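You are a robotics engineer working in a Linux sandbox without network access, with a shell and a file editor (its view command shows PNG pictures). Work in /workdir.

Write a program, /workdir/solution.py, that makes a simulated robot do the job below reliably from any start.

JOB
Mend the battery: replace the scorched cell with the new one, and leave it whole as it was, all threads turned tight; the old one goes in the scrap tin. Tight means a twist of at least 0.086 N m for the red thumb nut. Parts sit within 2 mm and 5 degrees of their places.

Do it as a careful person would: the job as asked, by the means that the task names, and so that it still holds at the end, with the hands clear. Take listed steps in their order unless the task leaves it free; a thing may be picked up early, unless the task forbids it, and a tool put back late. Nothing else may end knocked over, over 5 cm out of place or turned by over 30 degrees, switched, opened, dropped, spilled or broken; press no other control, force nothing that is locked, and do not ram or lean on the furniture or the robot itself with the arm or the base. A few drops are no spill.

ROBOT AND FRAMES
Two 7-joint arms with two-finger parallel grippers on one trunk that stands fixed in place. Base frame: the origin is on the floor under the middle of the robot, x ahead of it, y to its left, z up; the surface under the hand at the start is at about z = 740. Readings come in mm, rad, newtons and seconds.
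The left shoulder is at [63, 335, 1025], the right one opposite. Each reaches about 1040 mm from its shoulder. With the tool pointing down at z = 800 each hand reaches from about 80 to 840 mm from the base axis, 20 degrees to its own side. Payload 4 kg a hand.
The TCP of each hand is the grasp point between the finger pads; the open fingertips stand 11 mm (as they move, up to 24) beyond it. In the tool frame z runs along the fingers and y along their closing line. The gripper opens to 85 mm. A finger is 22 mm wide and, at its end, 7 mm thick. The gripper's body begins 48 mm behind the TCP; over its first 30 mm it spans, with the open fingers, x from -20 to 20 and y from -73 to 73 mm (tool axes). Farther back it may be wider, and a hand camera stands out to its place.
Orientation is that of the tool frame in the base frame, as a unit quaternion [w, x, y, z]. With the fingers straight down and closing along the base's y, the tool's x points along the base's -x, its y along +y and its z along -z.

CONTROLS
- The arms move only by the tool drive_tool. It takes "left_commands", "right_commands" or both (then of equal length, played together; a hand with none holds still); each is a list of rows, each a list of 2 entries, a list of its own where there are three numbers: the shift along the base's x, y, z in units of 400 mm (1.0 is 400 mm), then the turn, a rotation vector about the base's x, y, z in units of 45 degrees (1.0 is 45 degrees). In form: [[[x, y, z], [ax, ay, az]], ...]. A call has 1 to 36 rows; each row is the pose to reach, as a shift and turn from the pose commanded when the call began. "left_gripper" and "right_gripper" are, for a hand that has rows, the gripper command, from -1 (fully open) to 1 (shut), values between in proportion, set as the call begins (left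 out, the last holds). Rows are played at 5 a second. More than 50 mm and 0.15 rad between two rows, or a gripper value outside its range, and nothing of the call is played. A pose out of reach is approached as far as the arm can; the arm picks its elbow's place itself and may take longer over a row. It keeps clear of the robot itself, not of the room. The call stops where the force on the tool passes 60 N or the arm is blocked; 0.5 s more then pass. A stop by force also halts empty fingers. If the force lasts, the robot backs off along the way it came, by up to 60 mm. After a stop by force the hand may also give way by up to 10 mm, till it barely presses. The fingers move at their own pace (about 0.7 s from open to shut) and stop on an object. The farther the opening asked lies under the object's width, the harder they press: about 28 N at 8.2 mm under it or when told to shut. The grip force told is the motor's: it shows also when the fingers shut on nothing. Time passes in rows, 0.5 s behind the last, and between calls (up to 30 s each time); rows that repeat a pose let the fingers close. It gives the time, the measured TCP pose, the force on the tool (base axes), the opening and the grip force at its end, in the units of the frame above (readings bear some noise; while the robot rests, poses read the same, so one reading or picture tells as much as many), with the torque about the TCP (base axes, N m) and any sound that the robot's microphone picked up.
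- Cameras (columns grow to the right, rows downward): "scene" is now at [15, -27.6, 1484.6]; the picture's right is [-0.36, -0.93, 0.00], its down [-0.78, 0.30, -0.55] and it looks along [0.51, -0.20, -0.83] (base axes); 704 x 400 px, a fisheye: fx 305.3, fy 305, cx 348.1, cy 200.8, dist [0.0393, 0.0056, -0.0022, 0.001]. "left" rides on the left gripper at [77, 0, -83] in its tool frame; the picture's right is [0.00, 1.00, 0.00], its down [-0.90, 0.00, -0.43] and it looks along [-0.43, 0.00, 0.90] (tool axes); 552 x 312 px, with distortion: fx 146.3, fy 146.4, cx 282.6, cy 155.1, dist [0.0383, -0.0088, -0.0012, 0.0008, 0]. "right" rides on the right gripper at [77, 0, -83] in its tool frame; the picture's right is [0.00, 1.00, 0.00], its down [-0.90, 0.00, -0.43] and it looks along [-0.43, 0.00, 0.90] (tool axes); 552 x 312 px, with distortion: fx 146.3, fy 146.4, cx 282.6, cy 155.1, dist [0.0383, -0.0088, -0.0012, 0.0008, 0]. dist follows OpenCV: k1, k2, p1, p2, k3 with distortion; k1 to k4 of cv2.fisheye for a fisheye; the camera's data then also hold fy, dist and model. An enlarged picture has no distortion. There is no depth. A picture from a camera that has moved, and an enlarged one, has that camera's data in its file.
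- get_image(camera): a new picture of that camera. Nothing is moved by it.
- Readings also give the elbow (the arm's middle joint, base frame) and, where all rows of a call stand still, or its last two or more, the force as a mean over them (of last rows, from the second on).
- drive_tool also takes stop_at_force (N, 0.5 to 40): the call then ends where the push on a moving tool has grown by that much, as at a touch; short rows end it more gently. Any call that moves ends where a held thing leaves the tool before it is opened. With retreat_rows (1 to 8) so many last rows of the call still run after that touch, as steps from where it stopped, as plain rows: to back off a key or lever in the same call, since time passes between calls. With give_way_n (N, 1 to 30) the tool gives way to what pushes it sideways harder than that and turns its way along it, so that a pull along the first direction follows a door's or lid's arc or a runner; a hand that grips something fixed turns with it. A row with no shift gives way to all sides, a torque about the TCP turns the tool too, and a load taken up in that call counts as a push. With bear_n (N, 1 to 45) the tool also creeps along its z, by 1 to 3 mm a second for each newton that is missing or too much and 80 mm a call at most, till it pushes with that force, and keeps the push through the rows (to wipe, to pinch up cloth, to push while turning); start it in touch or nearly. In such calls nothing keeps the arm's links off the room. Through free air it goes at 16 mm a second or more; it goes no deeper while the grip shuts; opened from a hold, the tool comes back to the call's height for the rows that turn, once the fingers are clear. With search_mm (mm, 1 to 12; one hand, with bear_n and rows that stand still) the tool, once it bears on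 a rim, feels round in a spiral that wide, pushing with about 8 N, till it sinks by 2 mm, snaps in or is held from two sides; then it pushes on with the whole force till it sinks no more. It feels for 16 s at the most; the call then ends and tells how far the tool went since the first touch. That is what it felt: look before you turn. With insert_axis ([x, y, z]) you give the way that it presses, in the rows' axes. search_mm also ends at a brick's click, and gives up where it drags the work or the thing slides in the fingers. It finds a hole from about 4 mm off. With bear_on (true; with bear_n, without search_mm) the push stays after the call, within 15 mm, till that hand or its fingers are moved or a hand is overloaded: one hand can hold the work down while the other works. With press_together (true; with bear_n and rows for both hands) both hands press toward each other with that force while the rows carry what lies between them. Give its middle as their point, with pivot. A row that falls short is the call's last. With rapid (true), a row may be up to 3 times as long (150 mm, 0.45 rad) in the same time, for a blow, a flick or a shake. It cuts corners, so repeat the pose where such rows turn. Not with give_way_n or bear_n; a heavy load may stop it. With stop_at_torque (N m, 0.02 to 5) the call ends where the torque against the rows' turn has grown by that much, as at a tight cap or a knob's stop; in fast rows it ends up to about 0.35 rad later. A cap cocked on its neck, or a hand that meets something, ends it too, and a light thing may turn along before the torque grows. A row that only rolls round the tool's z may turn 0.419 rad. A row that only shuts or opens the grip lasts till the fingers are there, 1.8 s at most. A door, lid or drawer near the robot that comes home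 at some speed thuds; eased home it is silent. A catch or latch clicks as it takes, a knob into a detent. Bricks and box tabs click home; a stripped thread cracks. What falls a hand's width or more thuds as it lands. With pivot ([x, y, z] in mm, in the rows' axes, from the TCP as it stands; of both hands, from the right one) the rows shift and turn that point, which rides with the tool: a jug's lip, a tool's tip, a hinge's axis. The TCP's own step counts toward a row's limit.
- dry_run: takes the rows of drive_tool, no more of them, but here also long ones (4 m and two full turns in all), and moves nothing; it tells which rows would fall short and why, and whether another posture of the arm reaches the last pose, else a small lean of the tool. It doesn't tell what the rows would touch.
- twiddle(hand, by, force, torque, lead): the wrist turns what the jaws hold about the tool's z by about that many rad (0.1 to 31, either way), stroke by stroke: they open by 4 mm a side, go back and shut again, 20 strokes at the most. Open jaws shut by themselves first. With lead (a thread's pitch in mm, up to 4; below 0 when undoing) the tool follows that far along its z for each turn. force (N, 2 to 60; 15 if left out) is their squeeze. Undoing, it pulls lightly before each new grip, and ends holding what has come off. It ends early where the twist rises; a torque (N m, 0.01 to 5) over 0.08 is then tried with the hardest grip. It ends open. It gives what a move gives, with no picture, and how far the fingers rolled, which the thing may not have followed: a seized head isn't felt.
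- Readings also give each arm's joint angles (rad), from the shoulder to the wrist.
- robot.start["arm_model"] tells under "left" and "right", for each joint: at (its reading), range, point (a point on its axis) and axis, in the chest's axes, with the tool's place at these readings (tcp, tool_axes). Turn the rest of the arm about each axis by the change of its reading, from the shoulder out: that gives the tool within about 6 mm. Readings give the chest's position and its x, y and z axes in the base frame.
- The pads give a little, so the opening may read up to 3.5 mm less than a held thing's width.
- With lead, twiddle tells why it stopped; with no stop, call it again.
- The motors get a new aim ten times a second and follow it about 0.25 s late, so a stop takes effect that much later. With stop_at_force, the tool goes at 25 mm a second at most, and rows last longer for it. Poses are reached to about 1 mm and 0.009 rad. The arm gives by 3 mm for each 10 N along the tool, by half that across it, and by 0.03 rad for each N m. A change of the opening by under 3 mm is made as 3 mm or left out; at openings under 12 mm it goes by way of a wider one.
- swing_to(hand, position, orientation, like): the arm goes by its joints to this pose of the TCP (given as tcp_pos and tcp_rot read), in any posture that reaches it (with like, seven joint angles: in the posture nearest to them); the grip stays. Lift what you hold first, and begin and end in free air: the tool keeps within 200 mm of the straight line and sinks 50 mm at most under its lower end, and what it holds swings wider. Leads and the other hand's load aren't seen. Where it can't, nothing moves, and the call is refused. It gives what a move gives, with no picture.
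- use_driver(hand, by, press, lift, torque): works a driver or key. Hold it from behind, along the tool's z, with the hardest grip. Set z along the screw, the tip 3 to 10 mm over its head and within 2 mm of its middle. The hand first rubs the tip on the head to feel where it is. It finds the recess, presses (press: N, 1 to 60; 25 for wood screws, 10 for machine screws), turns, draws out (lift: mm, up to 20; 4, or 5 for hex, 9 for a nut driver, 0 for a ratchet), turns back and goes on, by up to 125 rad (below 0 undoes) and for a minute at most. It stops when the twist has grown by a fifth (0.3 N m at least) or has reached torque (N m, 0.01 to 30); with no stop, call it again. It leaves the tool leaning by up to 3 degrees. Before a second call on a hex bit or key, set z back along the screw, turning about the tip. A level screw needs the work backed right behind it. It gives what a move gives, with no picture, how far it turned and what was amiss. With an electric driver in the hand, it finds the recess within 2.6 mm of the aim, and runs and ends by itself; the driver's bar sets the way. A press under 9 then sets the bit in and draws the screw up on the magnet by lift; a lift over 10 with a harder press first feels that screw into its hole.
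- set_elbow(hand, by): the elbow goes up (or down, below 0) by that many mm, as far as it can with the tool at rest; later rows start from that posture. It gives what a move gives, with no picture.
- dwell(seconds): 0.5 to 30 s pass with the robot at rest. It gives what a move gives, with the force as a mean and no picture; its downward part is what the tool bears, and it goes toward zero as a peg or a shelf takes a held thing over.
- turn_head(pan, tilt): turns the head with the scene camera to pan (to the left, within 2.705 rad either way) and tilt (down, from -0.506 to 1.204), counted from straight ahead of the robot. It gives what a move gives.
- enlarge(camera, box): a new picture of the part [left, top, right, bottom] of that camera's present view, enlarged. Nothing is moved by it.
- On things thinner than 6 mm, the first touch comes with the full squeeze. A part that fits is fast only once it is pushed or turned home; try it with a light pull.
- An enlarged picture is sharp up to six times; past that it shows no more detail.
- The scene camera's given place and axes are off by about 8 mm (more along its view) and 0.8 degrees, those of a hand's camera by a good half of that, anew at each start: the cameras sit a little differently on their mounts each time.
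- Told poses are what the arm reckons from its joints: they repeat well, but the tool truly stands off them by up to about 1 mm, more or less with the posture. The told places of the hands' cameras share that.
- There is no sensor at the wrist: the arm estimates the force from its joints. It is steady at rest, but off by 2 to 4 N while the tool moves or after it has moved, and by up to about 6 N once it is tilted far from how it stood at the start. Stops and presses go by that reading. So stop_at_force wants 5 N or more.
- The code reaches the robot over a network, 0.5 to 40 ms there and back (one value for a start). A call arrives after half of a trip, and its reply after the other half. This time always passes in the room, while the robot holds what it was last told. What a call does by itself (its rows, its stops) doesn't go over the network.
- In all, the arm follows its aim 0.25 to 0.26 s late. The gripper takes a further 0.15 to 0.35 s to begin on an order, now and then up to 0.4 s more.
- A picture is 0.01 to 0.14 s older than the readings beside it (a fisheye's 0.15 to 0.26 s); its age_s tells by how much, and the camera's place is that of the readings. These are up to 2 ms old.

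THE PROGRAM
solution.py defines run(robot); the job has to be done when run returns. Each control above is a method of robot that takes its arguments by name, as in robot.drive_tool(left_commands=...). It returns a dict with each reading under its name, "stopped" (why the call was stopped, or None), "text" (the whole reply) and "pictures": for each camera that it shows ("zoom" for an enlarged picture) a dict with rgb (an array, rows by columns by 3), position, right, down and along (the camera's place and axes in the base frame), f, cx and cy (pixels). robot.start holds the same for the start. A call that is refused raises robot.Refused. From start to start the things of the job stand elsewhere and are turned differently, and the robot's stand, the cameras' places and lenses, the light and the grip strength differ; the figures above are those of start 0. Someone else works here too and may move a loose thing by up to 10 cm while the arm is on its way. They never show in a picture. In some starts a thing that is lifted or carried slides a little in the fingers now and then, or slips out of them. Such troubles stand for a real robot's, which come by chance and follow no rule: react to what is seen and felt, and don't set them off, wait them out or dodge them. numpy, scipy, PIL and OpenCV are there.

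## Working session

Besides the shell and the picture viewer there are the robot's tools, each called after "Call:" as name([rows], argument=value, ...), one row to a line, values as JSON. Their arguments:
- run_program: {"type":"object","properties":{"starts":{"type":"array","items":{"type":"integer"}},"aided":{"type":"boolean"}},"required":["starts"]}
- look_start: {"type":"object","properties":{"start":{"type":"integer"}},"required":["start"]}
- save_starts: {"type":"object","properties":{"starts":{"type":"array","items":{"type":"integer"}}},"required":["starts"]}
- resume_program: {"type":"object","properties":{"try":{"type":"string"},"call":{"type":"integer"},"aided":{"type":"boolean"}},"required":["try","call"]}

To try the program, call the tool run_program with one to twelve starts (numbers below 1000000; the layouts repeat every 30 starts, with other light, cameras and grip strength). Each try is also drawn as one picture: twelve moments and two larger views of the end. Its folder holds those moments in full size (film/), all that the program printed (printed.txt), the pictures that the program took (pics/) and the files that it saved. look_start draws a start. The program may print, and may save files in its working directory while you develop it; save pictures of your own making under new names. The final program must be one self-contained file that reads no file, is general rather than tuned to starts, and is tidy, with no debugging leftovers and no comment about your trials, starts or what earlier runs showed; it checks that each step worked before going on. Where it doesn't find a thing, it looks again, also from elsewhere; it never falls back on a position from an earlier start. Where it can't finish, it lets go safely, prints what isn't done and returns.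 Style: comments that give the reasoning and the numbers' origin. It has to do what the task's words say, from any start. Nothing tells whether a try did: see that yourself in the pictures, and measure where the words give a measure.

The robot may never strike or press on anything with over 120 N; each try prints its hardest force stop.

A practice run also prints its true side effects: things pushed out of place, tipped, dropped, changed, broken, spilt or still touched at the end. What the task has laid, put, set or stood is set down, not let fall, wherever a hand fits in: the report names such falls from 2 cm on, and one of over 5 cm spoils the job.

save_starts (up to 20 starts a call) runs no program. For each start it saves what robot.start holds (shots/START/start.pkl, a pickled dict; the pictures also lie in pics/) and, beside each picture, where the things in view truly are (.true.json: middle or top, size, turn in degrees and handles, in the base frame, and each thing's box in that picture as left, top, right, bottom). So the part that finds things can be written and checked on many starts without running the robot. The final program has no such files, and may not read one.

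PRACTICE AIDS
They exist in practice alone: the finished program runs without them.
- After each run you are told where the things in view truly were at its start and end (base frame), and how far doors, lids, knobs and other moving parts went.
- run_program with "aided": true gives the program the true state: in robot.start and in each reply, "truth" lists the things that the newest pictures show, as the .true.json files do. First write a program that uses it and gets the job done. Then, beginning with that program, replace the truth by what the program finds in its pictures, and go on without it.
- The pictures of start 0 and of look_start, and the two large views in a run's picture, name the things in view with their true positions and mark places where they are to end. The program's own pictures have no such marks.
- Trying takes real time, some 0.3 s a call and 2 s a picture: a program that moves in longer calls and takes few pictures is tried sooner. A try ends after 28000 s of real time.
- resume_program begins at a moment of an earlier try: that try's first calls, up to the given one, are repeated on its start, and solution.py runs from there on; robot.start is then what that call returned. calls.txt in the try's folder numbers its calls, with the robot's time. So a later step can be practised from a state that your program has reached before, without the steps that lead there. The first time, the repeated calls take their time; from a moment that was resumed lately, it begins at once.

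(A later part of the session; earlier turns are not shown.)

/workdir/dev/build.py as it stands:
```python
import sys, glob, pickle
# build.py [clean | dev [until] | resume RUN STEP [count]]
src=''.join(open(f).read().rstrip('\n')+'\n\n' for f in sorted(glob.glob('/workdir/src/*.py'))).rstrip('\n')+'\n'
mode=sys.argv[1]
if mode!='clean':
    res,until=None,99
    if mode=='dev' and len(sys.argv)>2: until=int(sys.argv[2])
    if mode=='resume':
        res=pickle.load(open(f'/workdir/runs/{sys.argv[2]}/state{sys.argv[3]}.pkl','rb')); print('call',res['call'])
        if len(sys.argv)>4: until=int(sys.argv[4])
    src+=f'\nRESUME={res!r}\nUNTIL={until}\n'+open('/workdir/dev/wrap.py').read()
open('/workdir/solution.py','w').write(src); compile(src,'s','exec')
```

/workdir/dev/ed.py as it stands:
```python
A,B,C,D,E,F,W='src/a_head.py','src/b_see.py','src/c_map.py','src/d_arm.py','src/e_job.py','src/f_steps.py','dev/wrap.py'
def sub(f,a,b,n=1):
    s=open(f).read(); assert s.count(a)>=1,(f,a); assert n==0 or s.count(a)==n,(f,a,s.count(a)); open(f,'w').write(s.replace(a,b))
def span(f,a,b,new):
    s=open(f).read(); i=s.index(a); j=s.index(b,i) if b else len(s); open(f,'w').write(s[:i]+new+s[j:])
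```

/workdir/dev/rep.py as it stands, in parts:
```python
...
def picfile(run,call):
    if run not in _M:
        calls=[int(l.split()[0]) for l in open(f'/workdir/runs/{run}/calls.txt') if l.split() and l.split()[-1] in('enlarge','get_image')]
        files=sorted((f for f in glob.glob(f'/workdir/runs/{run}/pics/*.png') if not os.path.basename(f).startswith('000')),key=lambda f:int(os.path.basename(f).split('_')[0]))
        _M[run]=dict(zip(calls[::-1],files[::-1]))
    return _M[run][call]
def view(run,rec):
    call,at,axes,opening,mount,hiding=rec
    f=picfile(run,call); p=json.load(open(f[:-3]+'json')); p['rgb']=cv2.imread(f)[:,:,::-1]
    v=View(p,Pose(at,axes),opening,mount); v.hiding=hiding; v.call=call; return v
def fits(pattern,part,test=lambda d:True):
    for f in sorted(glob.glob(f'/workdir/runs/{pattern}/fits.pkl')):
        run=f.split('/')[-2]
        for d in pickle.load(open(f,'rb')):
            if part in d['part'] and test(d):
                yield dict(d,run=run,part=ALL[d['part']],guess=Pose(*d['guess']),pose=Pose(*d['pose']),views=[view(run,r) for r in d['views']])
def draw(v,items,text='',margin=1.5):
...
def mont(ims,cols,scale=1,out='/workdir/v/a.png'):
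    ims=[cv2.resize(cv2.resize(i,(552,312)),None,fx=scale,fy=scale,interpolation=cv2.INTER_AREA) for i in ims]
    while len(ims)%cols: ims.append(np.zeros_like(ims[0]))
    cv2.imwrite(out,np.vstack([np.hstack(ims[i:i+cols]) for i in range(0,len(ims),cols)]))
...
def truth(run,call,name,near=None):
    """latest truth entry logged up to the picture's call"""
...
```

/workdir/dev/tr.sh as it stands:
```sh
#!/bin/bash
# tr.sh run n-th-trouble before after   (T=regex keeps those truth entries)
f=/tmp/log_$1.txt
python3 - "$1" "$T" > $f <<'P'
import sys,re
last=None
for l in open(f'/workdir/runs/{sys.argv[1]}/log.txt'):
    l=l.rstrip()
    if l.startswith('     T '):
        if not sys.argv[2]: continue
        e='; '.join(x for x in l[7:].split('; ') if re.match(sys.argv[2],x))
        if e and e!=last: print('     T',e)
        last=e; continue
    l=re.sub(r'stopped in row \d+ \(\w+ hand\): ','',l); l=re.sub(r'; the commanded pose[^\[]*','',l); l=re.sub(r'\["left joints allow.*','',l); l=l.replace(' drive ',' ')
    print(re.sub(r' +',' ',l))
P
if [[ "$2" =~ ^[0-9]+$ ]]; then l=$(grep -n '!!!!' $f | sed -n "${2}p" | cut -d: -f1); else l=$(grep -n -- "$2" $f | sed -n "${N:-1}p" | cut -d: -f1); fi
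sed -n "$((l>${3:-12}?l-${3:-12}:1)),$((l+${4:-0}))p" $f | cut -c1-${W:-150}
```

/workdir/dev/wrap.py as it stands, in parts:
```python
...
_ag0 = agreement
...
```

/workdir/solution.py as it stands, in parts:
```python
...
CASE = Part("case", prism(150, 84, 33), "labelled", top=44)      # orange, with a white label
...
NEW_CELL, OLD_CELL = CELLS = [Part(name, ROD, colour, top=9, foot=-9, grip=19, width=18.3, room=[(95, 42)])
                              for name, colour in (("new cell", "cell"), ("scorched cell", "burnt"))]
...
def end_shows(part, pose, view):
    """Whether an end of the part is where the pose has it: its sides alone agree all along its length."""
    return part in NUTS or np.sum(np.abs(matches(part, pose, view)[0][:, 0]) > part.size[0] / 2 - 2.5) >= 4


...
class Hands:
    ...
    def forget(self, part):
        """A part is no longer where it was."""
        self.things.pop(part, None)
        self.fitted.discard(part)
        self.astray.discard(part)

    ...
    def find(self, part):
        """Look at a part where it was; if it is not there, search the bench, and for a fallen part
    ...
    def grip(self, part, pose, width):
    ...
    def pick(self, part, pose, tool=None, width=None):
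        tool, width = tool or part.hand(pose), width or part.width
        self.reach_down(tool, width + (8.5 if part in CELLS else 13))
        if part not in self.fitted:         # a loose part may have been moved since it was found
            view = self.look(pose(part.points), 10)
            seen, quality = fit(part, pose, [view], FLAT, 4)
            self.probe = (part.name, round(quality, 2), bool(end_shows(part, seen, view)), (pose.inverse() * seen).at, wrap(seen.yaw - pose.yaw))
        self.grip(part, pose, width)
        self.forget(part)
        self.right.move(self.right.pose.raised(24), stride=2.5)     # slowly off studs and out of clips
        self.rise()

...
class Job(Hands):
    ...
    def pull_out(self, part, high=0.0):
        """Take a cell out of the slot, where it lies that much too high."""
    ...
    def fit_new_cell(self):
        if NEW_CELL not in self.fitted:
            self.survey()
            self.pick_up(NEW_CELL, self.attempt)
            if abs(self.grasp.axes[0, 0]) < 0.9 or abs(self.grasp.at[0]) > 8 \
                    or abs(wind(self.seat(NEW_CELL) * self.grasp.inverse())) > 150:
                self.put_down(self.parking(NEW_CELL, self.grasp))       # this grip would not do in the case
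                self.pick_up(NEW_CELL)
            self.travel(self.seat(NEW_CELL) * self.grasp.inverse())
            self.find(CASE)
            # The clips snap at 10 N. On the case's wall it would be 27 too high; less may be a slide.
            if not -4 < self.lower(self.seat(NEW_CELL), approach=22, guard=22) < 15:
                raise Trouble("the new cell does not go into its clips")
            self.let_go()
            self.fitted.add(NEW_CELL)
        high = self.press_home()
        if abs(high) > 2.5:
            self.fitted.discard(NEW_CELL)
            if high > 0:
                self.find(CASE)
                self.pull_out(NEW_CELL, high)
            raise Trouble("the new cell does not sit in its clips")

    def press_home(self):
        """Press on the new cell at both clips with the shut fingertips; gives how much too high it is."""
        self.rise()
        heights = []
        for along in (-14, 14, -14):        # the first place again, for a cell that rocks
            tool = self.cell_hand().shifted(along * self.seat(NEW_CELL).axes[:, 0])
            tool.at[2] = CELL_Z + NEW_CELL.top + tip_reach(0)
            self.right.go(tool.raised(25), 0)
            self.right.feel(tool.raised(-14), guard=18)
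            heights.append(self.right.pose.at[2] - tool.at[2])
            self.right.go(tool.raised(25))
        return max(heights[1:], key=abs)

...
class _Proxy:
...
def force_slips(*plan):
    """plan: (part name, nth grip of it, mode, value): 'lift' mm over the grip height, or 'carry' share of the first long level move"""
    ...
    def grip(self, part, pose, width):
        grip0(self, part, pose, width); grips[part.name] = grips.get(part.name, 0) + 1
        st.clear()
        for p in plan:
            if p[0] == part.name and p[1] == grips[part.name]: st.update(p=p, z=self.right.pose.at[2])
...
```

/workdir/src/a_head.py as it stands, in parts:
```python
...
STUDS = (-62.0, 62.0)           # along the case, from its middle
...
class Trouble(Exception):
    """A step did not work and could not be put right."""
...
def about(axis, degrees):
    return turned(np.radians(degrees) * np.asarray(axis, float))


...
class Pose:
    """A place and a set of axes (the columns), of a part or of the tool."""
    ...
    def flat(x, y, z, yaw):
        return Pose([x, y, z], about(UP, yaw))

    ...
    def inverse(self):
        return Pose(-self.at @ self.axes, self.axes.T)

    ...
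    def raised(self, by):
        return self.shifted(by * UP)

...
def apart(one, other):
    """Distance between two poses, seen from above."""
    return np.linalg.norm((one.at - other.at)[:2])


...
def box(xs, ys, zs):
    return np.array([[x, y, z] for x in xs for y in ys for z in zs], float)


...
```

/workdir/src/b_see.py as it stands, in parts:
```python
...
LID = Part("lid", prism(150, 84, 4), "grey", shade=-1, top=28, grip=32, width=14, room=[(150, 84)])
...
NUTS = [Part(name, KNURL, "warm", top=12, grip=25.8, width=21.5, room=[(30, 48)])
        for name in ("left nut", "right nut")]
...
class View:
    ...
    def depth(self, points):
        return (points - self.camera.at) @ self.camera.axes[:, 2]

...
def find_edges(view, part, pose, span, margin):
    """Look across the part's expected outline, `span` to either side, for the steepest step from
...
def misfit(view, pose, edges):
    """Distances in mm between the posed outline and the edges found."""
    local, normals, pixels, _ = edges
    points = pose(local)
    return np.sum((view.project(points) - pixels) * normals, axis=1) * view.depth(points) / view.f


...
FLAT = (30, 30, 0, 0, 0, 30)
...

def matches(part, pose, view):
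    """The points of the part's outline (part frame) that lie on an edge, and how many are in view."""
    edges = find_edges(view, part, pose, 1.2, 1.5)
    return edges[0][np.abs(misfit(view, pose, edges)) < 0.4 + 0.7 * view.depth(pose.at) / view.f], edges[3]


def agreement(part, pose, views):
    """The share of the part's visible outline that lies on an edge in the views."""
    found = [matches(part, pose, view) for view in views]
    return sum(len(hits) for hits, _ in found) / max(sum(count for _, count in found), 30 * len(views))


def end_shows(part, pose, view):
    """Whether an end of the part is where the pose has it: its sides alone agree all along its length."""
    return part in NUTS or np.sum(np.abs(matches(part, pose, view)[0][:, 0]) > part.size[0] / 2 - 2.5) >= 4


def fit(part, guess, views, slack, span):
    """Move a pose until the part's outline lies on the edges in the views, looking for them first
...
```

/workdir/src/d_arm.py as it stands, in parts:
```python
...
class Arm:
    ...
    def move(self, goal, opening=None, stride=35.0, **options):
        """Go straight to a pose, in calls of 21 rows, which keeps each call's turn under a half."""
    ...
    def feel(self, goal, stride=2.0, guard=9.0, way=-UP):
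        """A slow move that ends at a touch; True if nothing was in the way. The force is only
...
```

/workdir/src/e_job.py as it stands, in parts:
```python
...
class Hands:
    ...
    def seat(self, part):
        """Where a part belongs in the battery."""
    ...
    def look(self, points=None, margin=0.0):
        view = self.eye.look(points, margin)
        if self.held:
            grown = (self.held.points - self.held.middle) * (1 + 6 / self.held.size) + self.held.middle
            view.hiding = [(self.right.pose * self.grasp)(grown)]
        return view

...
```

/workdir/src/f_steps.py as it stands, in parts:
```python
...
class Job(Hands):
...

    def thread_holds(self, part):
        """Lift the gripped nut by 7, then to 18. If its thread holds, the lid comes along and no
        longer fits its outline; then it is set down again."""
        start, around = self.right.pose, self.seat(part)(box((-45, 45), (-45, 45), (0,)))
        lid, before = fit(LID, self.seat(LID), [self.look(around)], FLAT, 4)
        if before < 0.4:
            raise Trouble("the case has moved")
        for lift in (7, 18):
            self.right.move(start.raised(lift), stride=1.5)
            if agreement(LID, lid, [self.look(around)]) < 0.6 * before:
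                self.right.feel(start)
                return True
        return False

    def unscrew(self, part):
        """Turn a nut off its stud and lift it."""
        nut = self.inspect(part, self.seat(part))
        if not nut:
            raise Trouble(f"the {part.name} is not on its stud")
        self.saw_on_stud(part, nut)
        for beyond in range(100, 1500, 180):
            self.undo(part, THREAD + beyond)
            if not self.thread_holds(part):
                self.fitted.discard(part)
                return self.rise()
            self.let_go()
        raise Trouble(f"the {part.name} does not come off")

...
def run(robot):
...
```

```bash
cd /workdir && for s in 24 25 28 29; do echo == $s; T='case|nut' dev/tr.sh 028_start$s "==== 2" 0 2000 | awk '/==== 4/{exit} /FORCED/{p=1} /> parking/{p=0} /has moved/{exit} p' | grep -E "^ +T|FORCED|> undo|< thread|w21|agree" | cut -c1-100 | awk '/> undo/{q=1} /< thread_holds F/{q=0; print} q'; done
```

```text
== 24
 > undo left nut 2300
     T case 432 -415 772 y-65 t0; nut 406 -359 798 y121 t0; nut 457 -472 793 y-65 t0
 142 227s r 405.2 -358.3 818.1 y-140.0 t0.1 w21.4 F [-2. -1.3 -0.9] j7 29 ey -396
     T case 432 -416 772 y-65 t0; nut 406 -360 805 y121 t1; nut 457 -472 793 y-65 t0
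 144 228s r 405.7 -358.8 824.7 y-140.0 t0.0 w21.4 F [-0.3 -2.7 -1.5] j7 30 ey -395
 agree 1.00
     T case 432 -416 772 y-65 t0; nut 406 -359 816 y121 t1; nut 457 -472 793 y-65 t0
 146 231s r 405.0 -358.8 835.7 y-140.0 t0.0 w21.4 F [-0.2 -1.5 -1.8] j7 30 ey -394
 agree 1.00
 < thread_holds False
 > undo right nut 2300
     T case 432 -423 772 y-61 t0; nut 357 -455 756 y75 t0; nut 462 -477 805 y114 t1
 agree 0.97
     T case 432 -423 772 y-61 t0; nut 357 -455 756 y75 t0; nut 462 -477 816 y114 t1
 agree 1.00
 < thread_holds False
== 25
 > undo left nut 2300
     T case 400 -440 772 y-66 t0; nut 375 -384 798 y108 t0; nut 425 -497 793 y-66 t0
 142 227s r 374.9 -383.8 817.8 y-144.7 t0.2 w21.2 F [1. 0. 0.9] j7 13 ey -451
     T case 399 -440 772 y-66 t0; nut 374 -384 805 y108 t1; nut 425 -496 793 y-66 t0
 144 228s r 374.4 -383.6 824.4 y-144.8 t0.2 w21.2 F [-0.4 0.1 -0.3] j7 14 ey -453
 agree 0.98
     T case 399 -440 772 y-66 t0; nut 375 -384 817 y108 t0; nut 425 -496 793 y-66 t0
 146 231s r 375.2 -383.9 836.5 y-144.8 t0.4 w21.2 F [ 0. -0.9 -0.3] j7 16 ey -448
 agree 0.92
 < thread_holds False
 > undo right nut 2300
 270 438s r 428.8 -492.0 816.9 y-159.2 t0.2 w21.6 F [-0.5 1.3 0.2] j7 13 ey -527
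     T case 401 -438 772 y-63 t0; nut 477 -402 756 y63 t0; nut 429 -492 806 y129 t1
 272 440s r 428.5 -492.4 824.2 y-159.3 t0.2 w21.6 F [ 0.3 0.2 -0.8] j7 14 ey -525
 agree 0.46
     T case 401 -438 772 y-63 t0; nut 477 -402 756 y63 t0; nut 429 -493 798 y129 t0
 274 442s r 429.0 -493.0 817.2 y-159.3 t0.3 w21.6 F [ 0.1 -2. 1.9] j7 13 ey -528 g9.0
 < thread_holds True
 > undo right nut 2480
 279 449s r 429.7 -492.5 818.2 y20.9 t0.4 w21.6 F [-0.1 -1.1 1.3] j7 -124 ey -392
     T case 412 -553 771 y77 t1; nut 477 -402 756 y63 t0; nut 426 -493 798 y-88 t1
 280 453s r 429.3 -491.8 818.0 y-159.4 t0.1 w21.6 F [-1.5 0.7 1. ] j7 12 ey -529
 281 454s r 429.2 -491.8 817.9 y-159.4 t0.1 w21.6 F [-1.1 0.6 0.8] j7 12 ey -529
== 28
 > undo left nut 2300
     T case 424 -541 772 y-95 t0; nut 430 -480 798 y84 t0; nut 419 -603 793 y-95 t0
 142 229s r 429.3 -479.3 817.6 y-157.9 t0.4 w21.8 F [0.6 2.7 1.9] j7 16 ey -505
     T case 424 -542 772 y-95 t0; nut 429 -480 805 y84 t1; nut 419 -604 793 y-95 t0
 144 231s r 428.5 -480.0 824.6 y-157.9 t0.5 w21.8 F [-0.3 0.7 0.9] j7 16 ey -503
 agree 0.49
     T case 424 -541 772 y-95 t0; nut 429 -480 798 y87 t0; nut 419 -603 793 y-95 t0
 146 232s r 429.3 -479.2 817.8 y-157.9 t0.4 w21.8 F [-0.9 0.8 0.3] j7 16 ey -504 g9.0
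 < thread_holds True
 > undo left nut 2480
     T case 424 -542 772 y-95 t0; nut 429 -480 798 y87 t0; nut 419 -603 793 y-95 t0
 151 240s r 428.2 -480.0 818.1 y22.1 t0.3 w21.8 F [-1.3 0.9 1.2] j7 -121 ey -374
     T case 490 -475 772 y6 t0; nut 429 -481 798 y-170 t0; nut 552 -468 793 y6 t0
 152 244s r 427.9 -481.2 818.0 y-157.6 t0.2 w21.4 F [-1.4 -3.5 1.1] j7 16 ey -512
 153 245s r 427.9 -481.2 818.0 y-157.6 t0.2 w21.4 F [-1.4 -3.4 1.1] j7 16 ey -512
== 29
 > undo left nut 2300
     T case 416 -534 772 y-79 t0; nut 404 -473 798 y96 t0; nut 427 -595 793 y-79 t0
 142 229s r 403.6 -473.1 817.0 y-158.1 t0.3 w21.2 F [-2.9 3. 1.1] j7 28 ey -464
     T case 416 -534 772 y-79 t0; nut 405 -474 805 y96 t1; nut 428 -595 793 y-79 t0
 144 231s r 404.6 -473.8 824.6 y-158.1 t0.2 w21.2 F [-1.2 1.3 -1.2] j7 28 ey -461
 agree 0.88
     T case 416 -534 772 y-79 t0; nut 404 -473 816 y96 t1; nut 428 -595 793 y-79 t0
 146 233s r 403.6 -472.7 834.8 y-158.1 t0.2 w21.2 F [-0.3 -0.8 -2.6] j7 28 ey -458
 agree 0.97
 < thread_holds False
 > undo right nut 2300
 270 438s r 429.1 -597.0 817.6 y-171.5 t0.3 w21.6 F [-1.8 -1.3 -1.1] j7 19 ey -562
     T case 416 -537 772 y-78 t0; nut 333 -551 756 y51 t0; nut 429 -597 805 y110 t1
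 272 440s r 429.5 -596.8 824.8 y-171.5 t0.3 w21.6 F [-1. -0.6 -2. ] j7 19 ey -559
 agree 0.97
     T case 416 -537 772 y-78 t0; nut 333 -551 756 y51 t0; nut 429 -597 816 y110 t1
 274 442s r 429.1 -597.0 835.5 y-171.5 t0.3 w21.6 F [-1.1 -1.2 -1.8] j7 20 ey -555
 agree 0.97
 < thread_holds False
```

```bash
cd /workdir && cat > dev/t13.py <<'EOF'
exec(open('dev/rep.py').read())
out=[];ims=[]
for pat in ('026*','027*','028*'):
  for d in fits(pat,'lid',lambda d:d['span']==4 and d['slack'][2]==0 and d['views'][0][3]<23 and d['views'][0][3]>20):
    v=d['views'][0]; run=d['run']
    if d['q']<0.4: continue
    for r in pickle.load(open(f'runs/{run}/fits.pkl','rb')):
        if r['views'][0][0]==v.call: rec=r['views'][0]
    for k in (2,4):
        try: f=picfile(run,v.call+k)
        except KeyError: break
        p=json.load(open(f[:-3]+'json'))
        told=Pose(p['position'],np.array([p[x] for x in('right','down','along')]).T)
        tool=told*(v.told.inverse()*v.tool)
        rise=tool.at[2]-v.tool.at[2]
        if not 3<rise<22 or apart(tool,v.tool)>3: break
        v2=view(run,(v.call+k,tool.at,tool.axes,v.opening,rec[4],[h+(tool.at-v.tool.at) for h in rec[5]]))
        lid=d['pose']
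        t0=truth(run,v.call,'nut',v.tool.at); 
        S=(1,1,0,0,0,1)
        q0=fit(LID,lid,[v2],S,2.5)[1]
        side=np.sign(lid.inverse()(v.tool.at)[0])
        qs=[]
        for tilt in (0,1):
            h=lid*Pose([62*side,0,rise-0.5],about([0,1,0],-side*tilt*np.degrees(rise/137)))*Pose.flat(-62*side,0,0,0)
            qs.append(fit(LID,h,[v2],S,2.5)[1])
        holds=v.call>380 and run[:3]=='026'
        out.append((holds,k,round(q0-max(qs),2),round(q0,2),np.round(qs,2).tolist(),round(agreement(LID,lid,[v2]),2),round(d['q'],2),round(rise,1),run,v.call))
        if agreement(LID,lid,[v2])<0.7 and not holds or holds and q0>0.6: ims+=[draw(v,[(LID,lid)],run),draw(v2,[(LID,lid)],'after')]
for o in sorted(out): print(*o)
mont(ims[:8],2,1)
EOF
python3 dev/t13.py
```

```text
False 2 0.0 0.86 [0.8, 0.86] 0.93 0.88 6.7 028_start25 119
False 2 0.05 0.92 [0.87, 0.38] 0.98 1.0 6.6 027_start25 270
False 2 0.07 0.88 [0.82, 0.78] 0.5 0.9 7.0 028_start28 143
False 2 0.07 0.93 [0.86, 0.86] 0.91 1.0 6.6 026_start15 117
False 2 0.08 0.9 [0.8, 0.83] 0.9 1.0 6.6 026_start15 217
False 2 0.08 0.9 [0.82, 0.78] 0.9 0.91 6.7 028_start28 119
False 2 0.1 0.92 [0.82, 0.8] 0.9 0.93 7.2 027_start28 119
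False 2 0.1 0.93 [0.83, 0.79] 0.93 0.93 7.5 027_start29 119
False 2 0.1 0.98 [0.85, 0.88] 1.0 1.0 6.9 026_start16 118
False 2 0.1 0.98 [0.87, 0.82] 0.98 1.0 6.8 026_start44 218
False 2 0.1 0.98 [0.88, 0.88] 0.95 1.0 7.1 027_start25 119
False 2 0.11 0.89 [0.78, 0.76] 0.8 0.83 7.3 026_start16 218
False 2 0.11 0.97 [0.86, 0.85] 0.97 1.0 6.4 026_start17 218
False 2 0.11 0.98 [0.84, 0.87] 0.98 1.0 7.0 026_start19 217
False 2 0.11 1.0 [0.86, 0.89] 1.0 1.0 7.1 026_start17 118
False 2 0.12 0.82 [0.64, 0.7] 0.85 0.84 6.7 026_start21 242
False 2 0.12 0.84 [0.72, 0.7] 0.88 0.89 6.7 026_start20 117
False 2 0.12 0.95 [0.83, 0.83] 0.93 0.93 7.2 028_start29 119
False 2 0.12 0.96 [0.84, 0.57] 0.96 0.98 7.0 027_start29 253
False 2 0.12 1.0 [0.85, 0.88] 1.0 1.0 7.2 026_start43 218
False 2 0.12 1.0 [0.88, 0.85] 1.0 1.0 6.8 026_start44 118
False 2 0.12 1.0 [0.88, 0.86] 0.98 0.93 6.4 028_start25 143
False 2 0.12 1.0 [0.88, 0.86] 1.0 1.0 6.8 027_start24 119
False 2 0.12 1.0 [0.88, 0.86] 1.0 1.0 6.8 028_start24 143
False 2 0.12 1.0 [0.88, 0.86] 1.0 1.0 7.0 028_start24 119
False 2 0.12 1.0 [0.88, 0.88] 1.0 1.0 6.7 026_start33 117
False 2 0.13 0.93 [0.79, 0.75] 0.93 0.9 6.8 028_start25 245
False 2 0.13 0.93 [0.8, 0.79] 0.88 0.93 7.3 028_start29 143
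False 2 0.13 0.95 [0.81, 0.82] 0.97 1.0 7.2 028_start29 271
False 2 0.13 0.98 [0.82, 0.85] 0.98 0.96 7.1 026_start21 142
False 2 0.13 1.0 [0.87, 0.82] 0.98 0.97 7.0 028_start24 271
False 2 0.13 1.0 [0.87, 0.83] 1.0 1.0 6.8 027_start24 253
False 2 0.13 1.0 [0.87, 0.87] 1.0 1.0 6.9 026_start0 119
False 2 0.14 0.98 [0.84, 0.8] 1.0 0.98 7.1 026_start12 118
False 2 0.14 1.0 [0.86, 0.82] 1.0 0.97 6.8 028_start24 245
False 2 0.15 0.98 [0.77, 0.82] 0.95 0.95 6.9 028_start29 245
False 2 0.16 0.95 [0.79, 0.76] 0.46 0.92 7.5 028_start25 271
False 2 0.16 1.0 [0.84, 0.18] 1.0 1.0 6.5 026_start53 117
False 2 0.18 1.0 [0.82, 0.77] 0.9 1.0 6.8 026_start19 117
False 2 0.22 1.0 [0.78, 0.76] 0.98 0.98 7.2 026_start33 217
False 2 0.24 0.79 [0.55, 0.56] 0.82 0.91 7.0 026_start0 219
False 2 0.24 1.0 [0.76, 0.73] 1.0 1.0 6.8 026_start43 118
False 2 0.29 0.81 [0.52, 0.51] 0.75 0.85 7.7 026_start20 218
False 2 0.31 1.0 [0.69, 0.67] 0.95 0.95 6.5 026_start12 218
False 2 0.51 1.0 [0.4, 0.49] 1.0 1.0 7.2 026_start53 219
False 4 0.11 0.88 [0.22, 0.77] 0.98 0.93 17.8 028_start29 143
False 4 0.12 0.92 [0.13, 0.8] 0.95 0.9 17.5 028_start25 245
False 4 0.12 1.0 [0.26, 0.88] 1.0 1.0 18.0 028_start24 143
False 4 0.14 1.0 [0.2, 0.86] 0.92 0.93 18.5 028_start25 143
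False 4 0.16 1.0 [0.26, 0.84] 1.0 1.0 18.1 028_start29 271
False 4 0.21 1.0 [0.23, 0.79] 1.0 1.0 18.4 027_start24 253
False 4 0.35 0.93 [0.57, 0.56] 0.84 0.98 17.4 027_start29 253
False 4 0.6 0.98 [0.38, 0.38] 1.0 1.0 17.5 027_start25 270
False 4 0.65 1.0 [0.35, 0.28] 1.0 0.97 17.8 028_start24 271
False 4 0.67 1.0 [0.33, 0.28] 1.0 0.95 17.7 028_start29 245
False 4 0.68 1.0 [0.32, 0.28] 1.0 0.97 18.1 028_start24 245
True 2 -0.33 0.38 [0.71, 0.65] 0.23 0.76 5.8 026_start20 485
True 2 -0.32 0.64 [0.95, 0.86] 0.35 0.95 5.4 026_start12 426
True 2 -0.32 0.68 [0.69, 1.0] 0.53 1.0 5.5 026_start33 400
True 2 -0.31 0.64 [0.8, 0.95] 0.36 1.0 4.8 026_start43 488
True 2 -0.21 0.79 [1.0, 0.88] 0.0 1.0 5.6 026_start21 435
True 2 -0.19 0.67 [0.86, 0.79] 0.0 1.0 5.3 026_start0 401
True 2 -0.19 0.81 [0.85, 1.0] 0.0 1.0 5.5 026_start15 433
True 2 -0.18 0.73 [0.9, 0.77] 0.0 0.98 4.7 026_start19 478
True 2 -0.15 0.85 [0.97, 1.0] 0.1 0.84 5.0 026_start0 479
True 2 -0.15 0.85 [1.0, 1.0] 0.21 1.0 5.1 026_start43 403
True 2 -0.15 0.85 [1.0, 1.0] 0.44 1.0 5.1 026_start15 511
True 2 -0.14 0.84 [0.93, 0.98] 0.0 1.0 5.1 026_start16 421
True 2 -0.14 0.86 [1.0, 0.95] 0.0 1.0 4.9 026_start21 513
True 2 -0.13 0.69 [0.81, 0.75] 0.05 0.98 5.3 026_start17 403
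True 2 -0.12 0.85 [0.98, 0.92] 0.62 0.92 4.9 026_start17 481
True 2 -0.12 0.88 [1.0, 1.0] 0.14 1.0 5.4 026_start19 400
True 2 -0.11 0.75 [0.86, 0.86] 0.02 0.9 5.2 026_start16 499
True 2 -0.1 0.88 [0.98, 0.97] 0.0 1.0 5.2 026_start44 487
True 2 -0.07 0.84 [0.88, 0.91] 0.0 0.98 5.6 026_start44 408
True 2 -0.06 0.79 [0.81, 0.85] 0.06 0.92 5.5 026_start20 569
True 2 -0.02 0.81 [0.83, 0.83] 0.4 0.89 4.8 026_start12 504
True 2 -0.02 0.86 [0.86, 0.88] 0.21 0.98 5.5 026_start33 478
```

View /workdir/v/a.png

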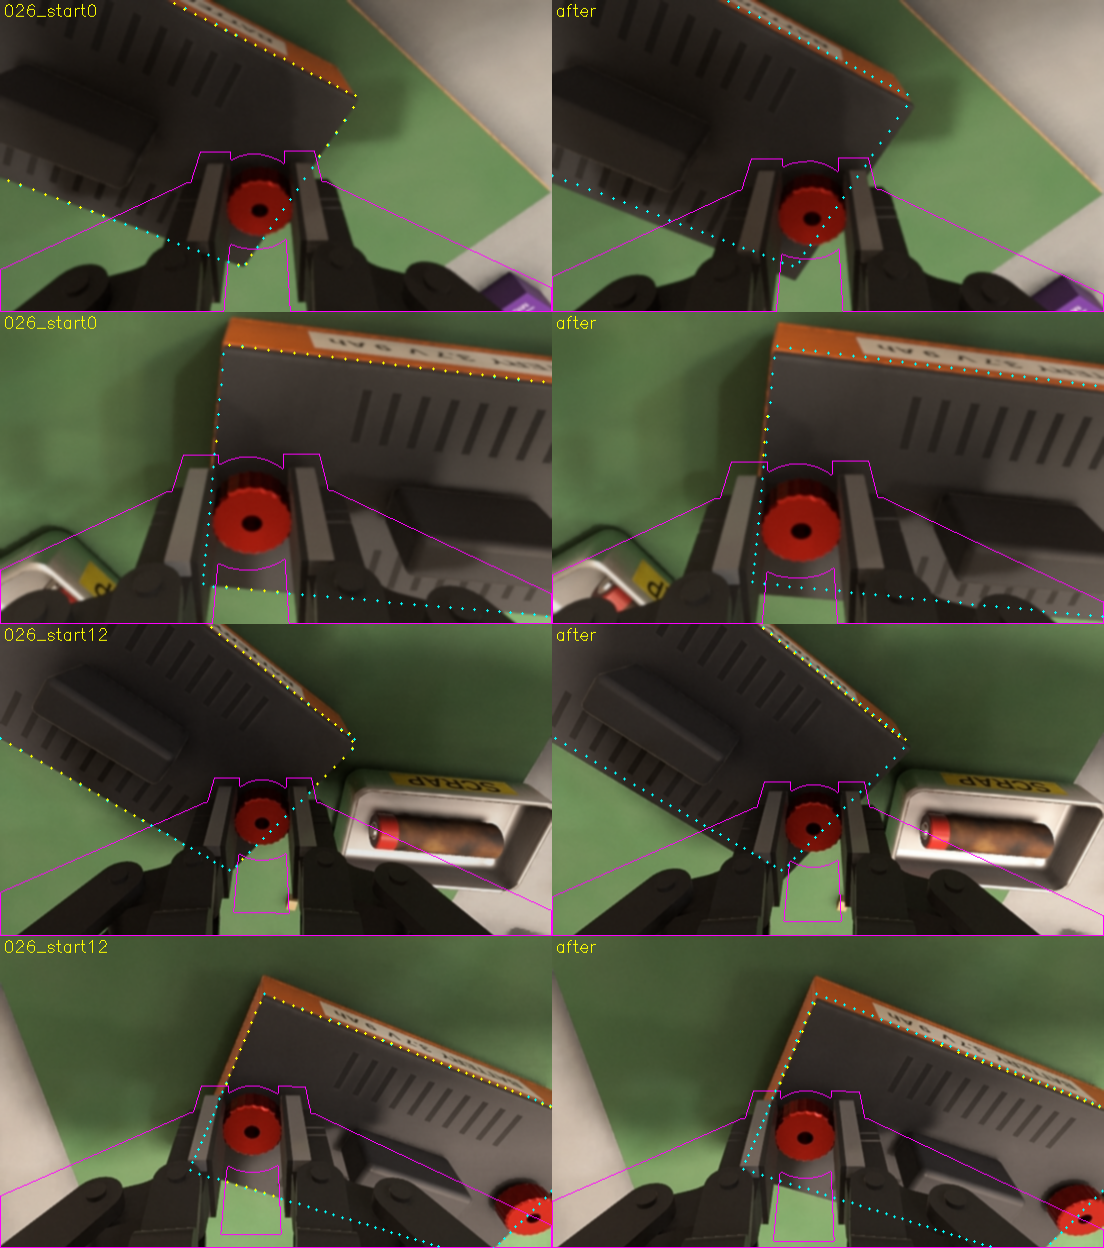

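```bash
cd /workdir && cat > /tmp/e4.py <<'EOF'
exec(open('dev/ed.py').read())
span(B,'def matches(','def end_shows','''def matches(part, pose, view, play=0.0):
    """The points of the part's outline (part frame) that lie on an edge, and how many are in view."""
    edges = find_edges(view, part, pose, 1.2 + play, 1.5)
    return edges[0][np.abs(misfit(view, pose, edges)) < 0.4 + play + 0.7 * view.depth(pose.at) / view.f], edges[3]


def agreement(part, pose, views, play=0.0):
    """The share of the part's visible outline that lies on an edge in the views."""
    found = [matches(part, pose, view, play) for view in views]
    return sum(len(hits) for hits, _ in found) / max(sum(count for _, count in found), 30 * len(views))


''')
span(F,'    def thread_holds','    def unscrew','''    def thread_holds(self, part):
        """Lift the gripped nut by 16 and see what fits the picture better: a lid that has stayed, or
        one that has come along, level or tipping about the far end. If so, it is set down again."""
        start, around = self.right.pose, self.seat(part)(box((-45, 45), (-45, 45), (0,)))
        lid, quality = fit(LID, self.seat(LID), [self.look(around)], FLAT, 4)
        if quality < 0.4:
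            raise Trouble("the case has moved")
        self.right.move(start.raised(16), stride=2)
        view, rise, stud = self.look(around), self.right.pose.at[2] - start.at[2], STUDS[NUTS.index(part)]
        tips = np.linspace(0, -np.sign(stud) * np.degrees(rise / (abs(stud) + LID.size[0] / 2)), 3)
        lifted = [lid * Pose([stud, 0, rise], about([0, 1, 0], tip)) * Pose.flat(-stud, 0, 0, 0) for tip in tips]
        stayed, *came = (agreement(LID, pose, [view], play=1) for pose in (lid, *lifted))       # the joints' play
        if max(came) > stayed:
            self.right.feel(start)
        return max(came) > stayed

''')
sub(W,'''def agreement(part, pose, views):
    q = _ag0(part, pose, views)
    if _tb.extract_stack(limit=2)[0].name == 'thread_holds': _log''','''def agreement(part, pose, views, play=0.0):
    q = _ag0(part, pose, views, play)
    if play: _log''')
EOF
python3 /tmp/e4.py; T='cell|old' dev/tr.sh 028_start24 6 3 70 | cut -c1-120; grep -h PROBE runs/028*/log.txt
```

```text
     T cell 432 -424 773 y-61 t14
 432 700s r 431.2 -423.8 856.0 y-150.8 t0.3 w22.1 F [ 1.3 -2. -1. ] j7 21 ey -461
 433 702s r 431.2 -423.8 856.0 y-150.8 t0.3 w0.0 F [ 1.3 -1.9 -1.1] j7 21 ey -461
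!!!! TROUBLE 433 fit the new cell it slipped out of the fingers (forced)
 > note_fall
==== 7 fit the new cell attempt 1 call 433 t 702.1
 > press_home
 434 703s r 419.3 -429.8 824.3 y-151.6 t0.3 w0.0 F [ 0.5 -2.3 -2. ] j7 19 ey -470
 435 706s r 419.7 -431.0 811.9 y-151.6 t0.2 w0.0 F [-0.8 -1.9 -0.6] j7 18 ey -472 g18 STOP force
     T cell 432 -424 773 y-61 t15
 436 708s r 419.6 -430.6 811.8 y-151.6 t0.4 w0.0 F [-1. -0.8 -0.4] j7 17 ey -470 g18 STOP force
 437 708s r 418.8 -431.1 822.8 y-151.1 t0.1 w0.0 F [-1. -2.3 -2.7] j7 19 ey -469
 438 709s r 444.1 -417.0 824.0 y-151.6 t0.2 w0.0 F [ 1.3 -1.7 0.1] j7 17 ey -464
     T cell 432 -424 773 y-61 t14
 439 713s r 444.2 -417.2 804.8 y-151.5 t0.3 w0.0 F [-0.9 -2.2 0.1] j7 15 ey -464 g18 STOP force
 440 715s r 444.3 -417.4 804.7 y-151.2 t0.1 w0.0 F [-1.4 -3.6 1.4] j7 16 ey -465 g18 STOP force
 441 716s r 443.0 -416.9 822.8 y-151.2 t0.1 w0.0 F [ 0.4 -2.4 -3.3] j7 17 ey -463
 442 716s r 418.8 -430.9 824.0 y-151.8 t0.5 w0.0 F [ 0.7 -3.6 -1.7] j7 20 ey -468
 443 719s r 420.0 -431.1 811.7 y-151.8 t0.2 w0.0 F [ 0.3 -3.3 1. ] j7 19 ey -468 g18 STOP force
 444 721s r 420.0 -431.3 811.6 y-151.8 t0.3 w0.0 F [-0.5 -2.8 0.3] j7 18 ey -467 g18 STOP force
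 445 722s r 418.2 -430.2 823.5 y-151.2 t0.2 w0.0 F [ 1.7 -2.5 -2.2] j7 20 ey -466
 < press_home 12.76914281340919
 > find case
 446 723s r 419.1 -430.0 855.8 y-151.0 t0.3 w0.0 F [-2.2 -1.6 -1. ] j7 23 ey -459
 447 726s r 431.1 -424.8 856.0 y118.7 t0.2 w84.8 F [-1.1 -1.7 -0.8] j7 -51 ey -396
     T cell 415 -392 765 y-61 t0; cell 432 -424 773 y-61 t14; cell 450 -455 765 y-61 t0
 fit case [448] 432.2 -423.7 750.0 y-61.3 t0.0 d [0.1 0.7 0. ] q0.97
 < find 432.2 -423.7 750.0 y-61.3 t0.0
 449 729s r 432.1 -423.2 880.8 y-151.1 t0.4 w26.7 F [ 0.1 -2.3 -0.6] j7 24 ey -447
 > brace
 450 739s l swing 390.8 -321.5 863.1 y106.8 t65.1 w78.5 F [-2.3 1. -0.6] j7 -29 ey 8
 451 740s l 405.5 -373.7 809.9 y106.7 t65.2 w78.5 F [-4.8 1. 0.7] j7 -32 ey -26
 452 743s l 406.7 -373.7 798.7 y106.6 t65.0 w78.5 F [-3.8 1. 0.6] j7 -31 ey -29 g9.0 STOP force
 453 744s l 406.7 -373.7 798.7 y106.6 t65.1 w78.5 F [-4.4 0.7 1.7] j7 -30 ey -29 g9.0 STOP force
 454 745s l 406.8 -373.8 798.4 y106.5 t65.3 w79.2 F [-5.4 4. 8.8] j7 -30 ey -29
     T cell 415 -392 765 y-61 t0; cell 432 -424 773 y-61 t14; cell 450 -455 765 y-61 t0; old 500 -547 763 y64 t97
 fit case [455] 431.9 -424.2 750.0 y-61.3 t0.0 d [ 0.3 -0.5 0. ] q0.85
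 > pick new cell 431.9 -424.2 777.8 y28.7 t0.0 431.9 -424.2 796.8 y-151.3 t0.0
 456 746s r 431.4 -423.7 856.4 y-151.3 t0.2 w26.7 F [-1.6 -3. -1. ] j7 22 ey -454
 457 749s r 432.6 -424.8 806.8 y-151.3 t0.2 w26.7 F [-1.9 -2.2 -0.1] j7 19 ey -462 g9.0
 458 751s r 431.7 -423.5 796.3 y-151.2 t0.3 w26.7 F [ 0.5 -3.5 -1.8] j7 18 ey -466 g9.0
     T cell 415 -392 765 y-61 t0; cell 432 -424 773 y-61 t14; cell 450 -455 765 y-61 t0
 fit new cell [459] 431.1 -423.0 777.8 y29.4 t0.0 d [-0.2 1.4 0. ] q0.31
 460 752s r 431.5 -423.4 796.5 y-151.2 t0.3 w18.5 F [ 0.2 -3.4 -1.7] j7 18 ey -466
     T cell 415 -392 765 y-61 t0; cell 433 -424 797 y-61 t14; cell 450 -455 765 y-61 t0
 461 755s r 431.7 -423.9 820.9 y-151.3 t0.5 w18.5 F [ 0.3 -2.5 -2.2] j7 20 ey -462
     T cell 415 -392 765 y-61 t0; cell 432 -424 832 y-61 t14; cell 450 -455 765 y-61 t0
 462 756s r 431.6 -424.1 856.0 y-151.3 t0.5 w18.5 F [-0.4 -1.7 -0.7] j7 23 ey -455
 PROBE new cell 0.31 True [-0.2 1.4 0. ] 0.7351917227080946
 463 757s l 406.4 -373.5 814.2 y106.5 t64.7 w78.5 F [-3.8 0.5 0.3] j7 -31 ey -21
 464 758s l 390.7 -321.1 893.1 y106.8 t65.1 w78.5 F [-4.4 1.5 1.3] j7 -30 ey 26
 465 768s l swing 375.2 99.9 1060.6 y-0.1 t0.1 w78.5 F [-0.6 1.1 1.5] j7 144 ey 284
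!!!! TROUBLE 465 fit the new cell the new cell does not sit in its clips
 > parking new cell -0.0 0.0 18.7 y-179.8 t0.3
 < parking 342.0 -334.0 759.0 y13.7 t0.0
 > put_down 342.0 -334.0 759.0 y13.7 t0.0
 > lower 342.0 -334.0 759.0 y13.7 t0.0
     T cell 415 -392 765 y-61 t0; cell 343 -335 831 y-76 t14; cell 450 -455 765 y-61 t0
 466 770s r 342.1 -334.7 855.2 y-166.4 t0.4 w18.5 F [ 0.3 -1.3 -3.4] j7 -1 ey -389
     T cell 415 -392 765 y-61 t0; cell 343 -333 766 y-76 t14; cell 450 -455 765 y-61 t0
 467 773s r 341.8 -332.7 790.5 y-166.3 t0.4 w18.5 F [-0.4 -1.2 -0.7] j7 -11 ey -385 g9.0
     T cell 415 -392 765 y-61 t0; cell 343 -334 764 y-75 t10; cell 450 -455 765 y-61 t0
 468 774s r 341.6 -334.1 787.3 y-165.6 t0.5 w18.5 F [-2.6 0.6 4.1] j7 -10 ey -387 g9.0
     T cell 415 -392 765 y-61 t0; cell 343 -334 762 y-76 t6; cell 450 -455 765 y-61 t0
 469 776s r 341.2 -334.3 784.6 y-166.2 t0.3 w18.5 F [-1.5 -1.8 4.3] j7 -11 ey -382 g9.0
     T cell 415 -392 765 y-61 t0; cell 343 -335 759 y-76 t6; cell 450 -455 765 y-61 t0
 470 777s r 342.4 -334.6 781.3 y-166.3 t0.1 w18.5 F [-1.8 -1.3 0.1] j7 -12 ey -380 g9.0 STOP force
     T cell 415 -392 765 y-61 t0; cell 344 -335 759 y-76 t6; cell 450 -455 765 y-61 t0
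 471 778s r 342.7 -334.4 781.3 y-166.2 t0.2 w18.2 F [-1.8 -1.4 0.5] j7 -12 ey -380 g9.0 STOP force
 > check_grasp
 grasp [-0. 0. 18.7] [-0.3 -0.1 0.2]
 < lower 3.5746578315315674
 off [ 0.8 -0.4 3.6]
     T cell 415 -392 765 y-61 t0; cell 344 -335 759 y-76 t11; cell 450 -455 765 y-61 t0
     PROBE lid 0.62 True [0.8 0.1 0. ] 0.22663175079776465
     PROBE clamp bar 0.92 True [-0.5  0.4  0. ] 0.0692882776861552
     PROBE new cell 0.72 True [-1.4  0.7  0. ] 0.13739099696610424
     PROBE new cell 0.31 True [-0.2  1.4  0. ] 0.7351917227080946
     PROBE new cell 0.73 True [-1.6  0.6  0. ] 0.09097434021327899
     PROBE lid 0.88 True [ 0.2 -0.  -0. ] 0.06543766042165089
     PROBE clamp bar 0.99 True [-0.3 -0.   0. ] 0.013488471498533272
     PROBE new cell 0.61 True [-0.8  0.2  0. ] 0.08485086815488785
```

```bash
cd /workdir && cat > /tmp/e5.py <<'EOF'
exec(open('dev/ed.py').read())
span(E,'''        if part not in self.fitted:         # a loose''','''        self.grip(part, pose, width)
        self.forget''','''        if part in self.things:             # a loose part may have been moved since it was found
            view = self.look(pose(part.points), 10)
            seen, quality = fit(part, pose, [view], FLAT, 4)
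            self.probe = (part.name, round(quality, 2), bool(end_shows(part, seen, view)), (pose.inverse() * seen).at)
            if quality < 0.35 or apart(seen, pose) > 5 or (width == part.width and not end_shows(part, seen, view)):
                raise Trouble(f"the {part.name} is no longer where it was seen")
''')
span(F,'''        if abs(high) > 2.5:
            self.fitted.discard''','    def press_home','''        if high > 2.5:
            self.find(CASE)
            self.pull_out(NEW_CELL, high)
            raise Trouble("the new cell does not sit in its clips")
        if high < -2.5:
            self.forget(NEW_CELL)
            self.astray.add(NEW_CELL)
            raise Trouble("the new cell is not in the slot")

''')
open(W,'a').write('''
def slip_plans(*plans):
    """the plan is chosen by the start's head pan"""
    global run
    run1 = run
    def run(robot):
        k = int(abs(robot.start['right_tcp_pos'][0]) * 10 + abs(robot.start['right_tcp_pos'][1]) * 10) % len(plans)
        print('plan', k, plans[k]); force_slips(*plans[k]); run1(robot)
''')
EOF
python3 /tmp/e5.py && python3 dev/build.py dev && cat >> solution.py <<'EOF'
slip_plans([('left nut',1,'lift',16),('right nut',1,'carry',0.15),('clamp bar',2,'carry',0.9)],
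 [('left nut',1,'carry',0.6),('lid',1,'carry',0.15),('scorched cell',1,'carry',0.3)],
 [('clamp bar',1,'carry',0.15),('new cell',1,'carry',0.7),('left nut',2,'lift',20)],
 [('right nut',1,'lift',38),('lid',2,'carry',0.5),('left nut',2,'carry',0.9)])
EOF
```

```text
(no output)
```

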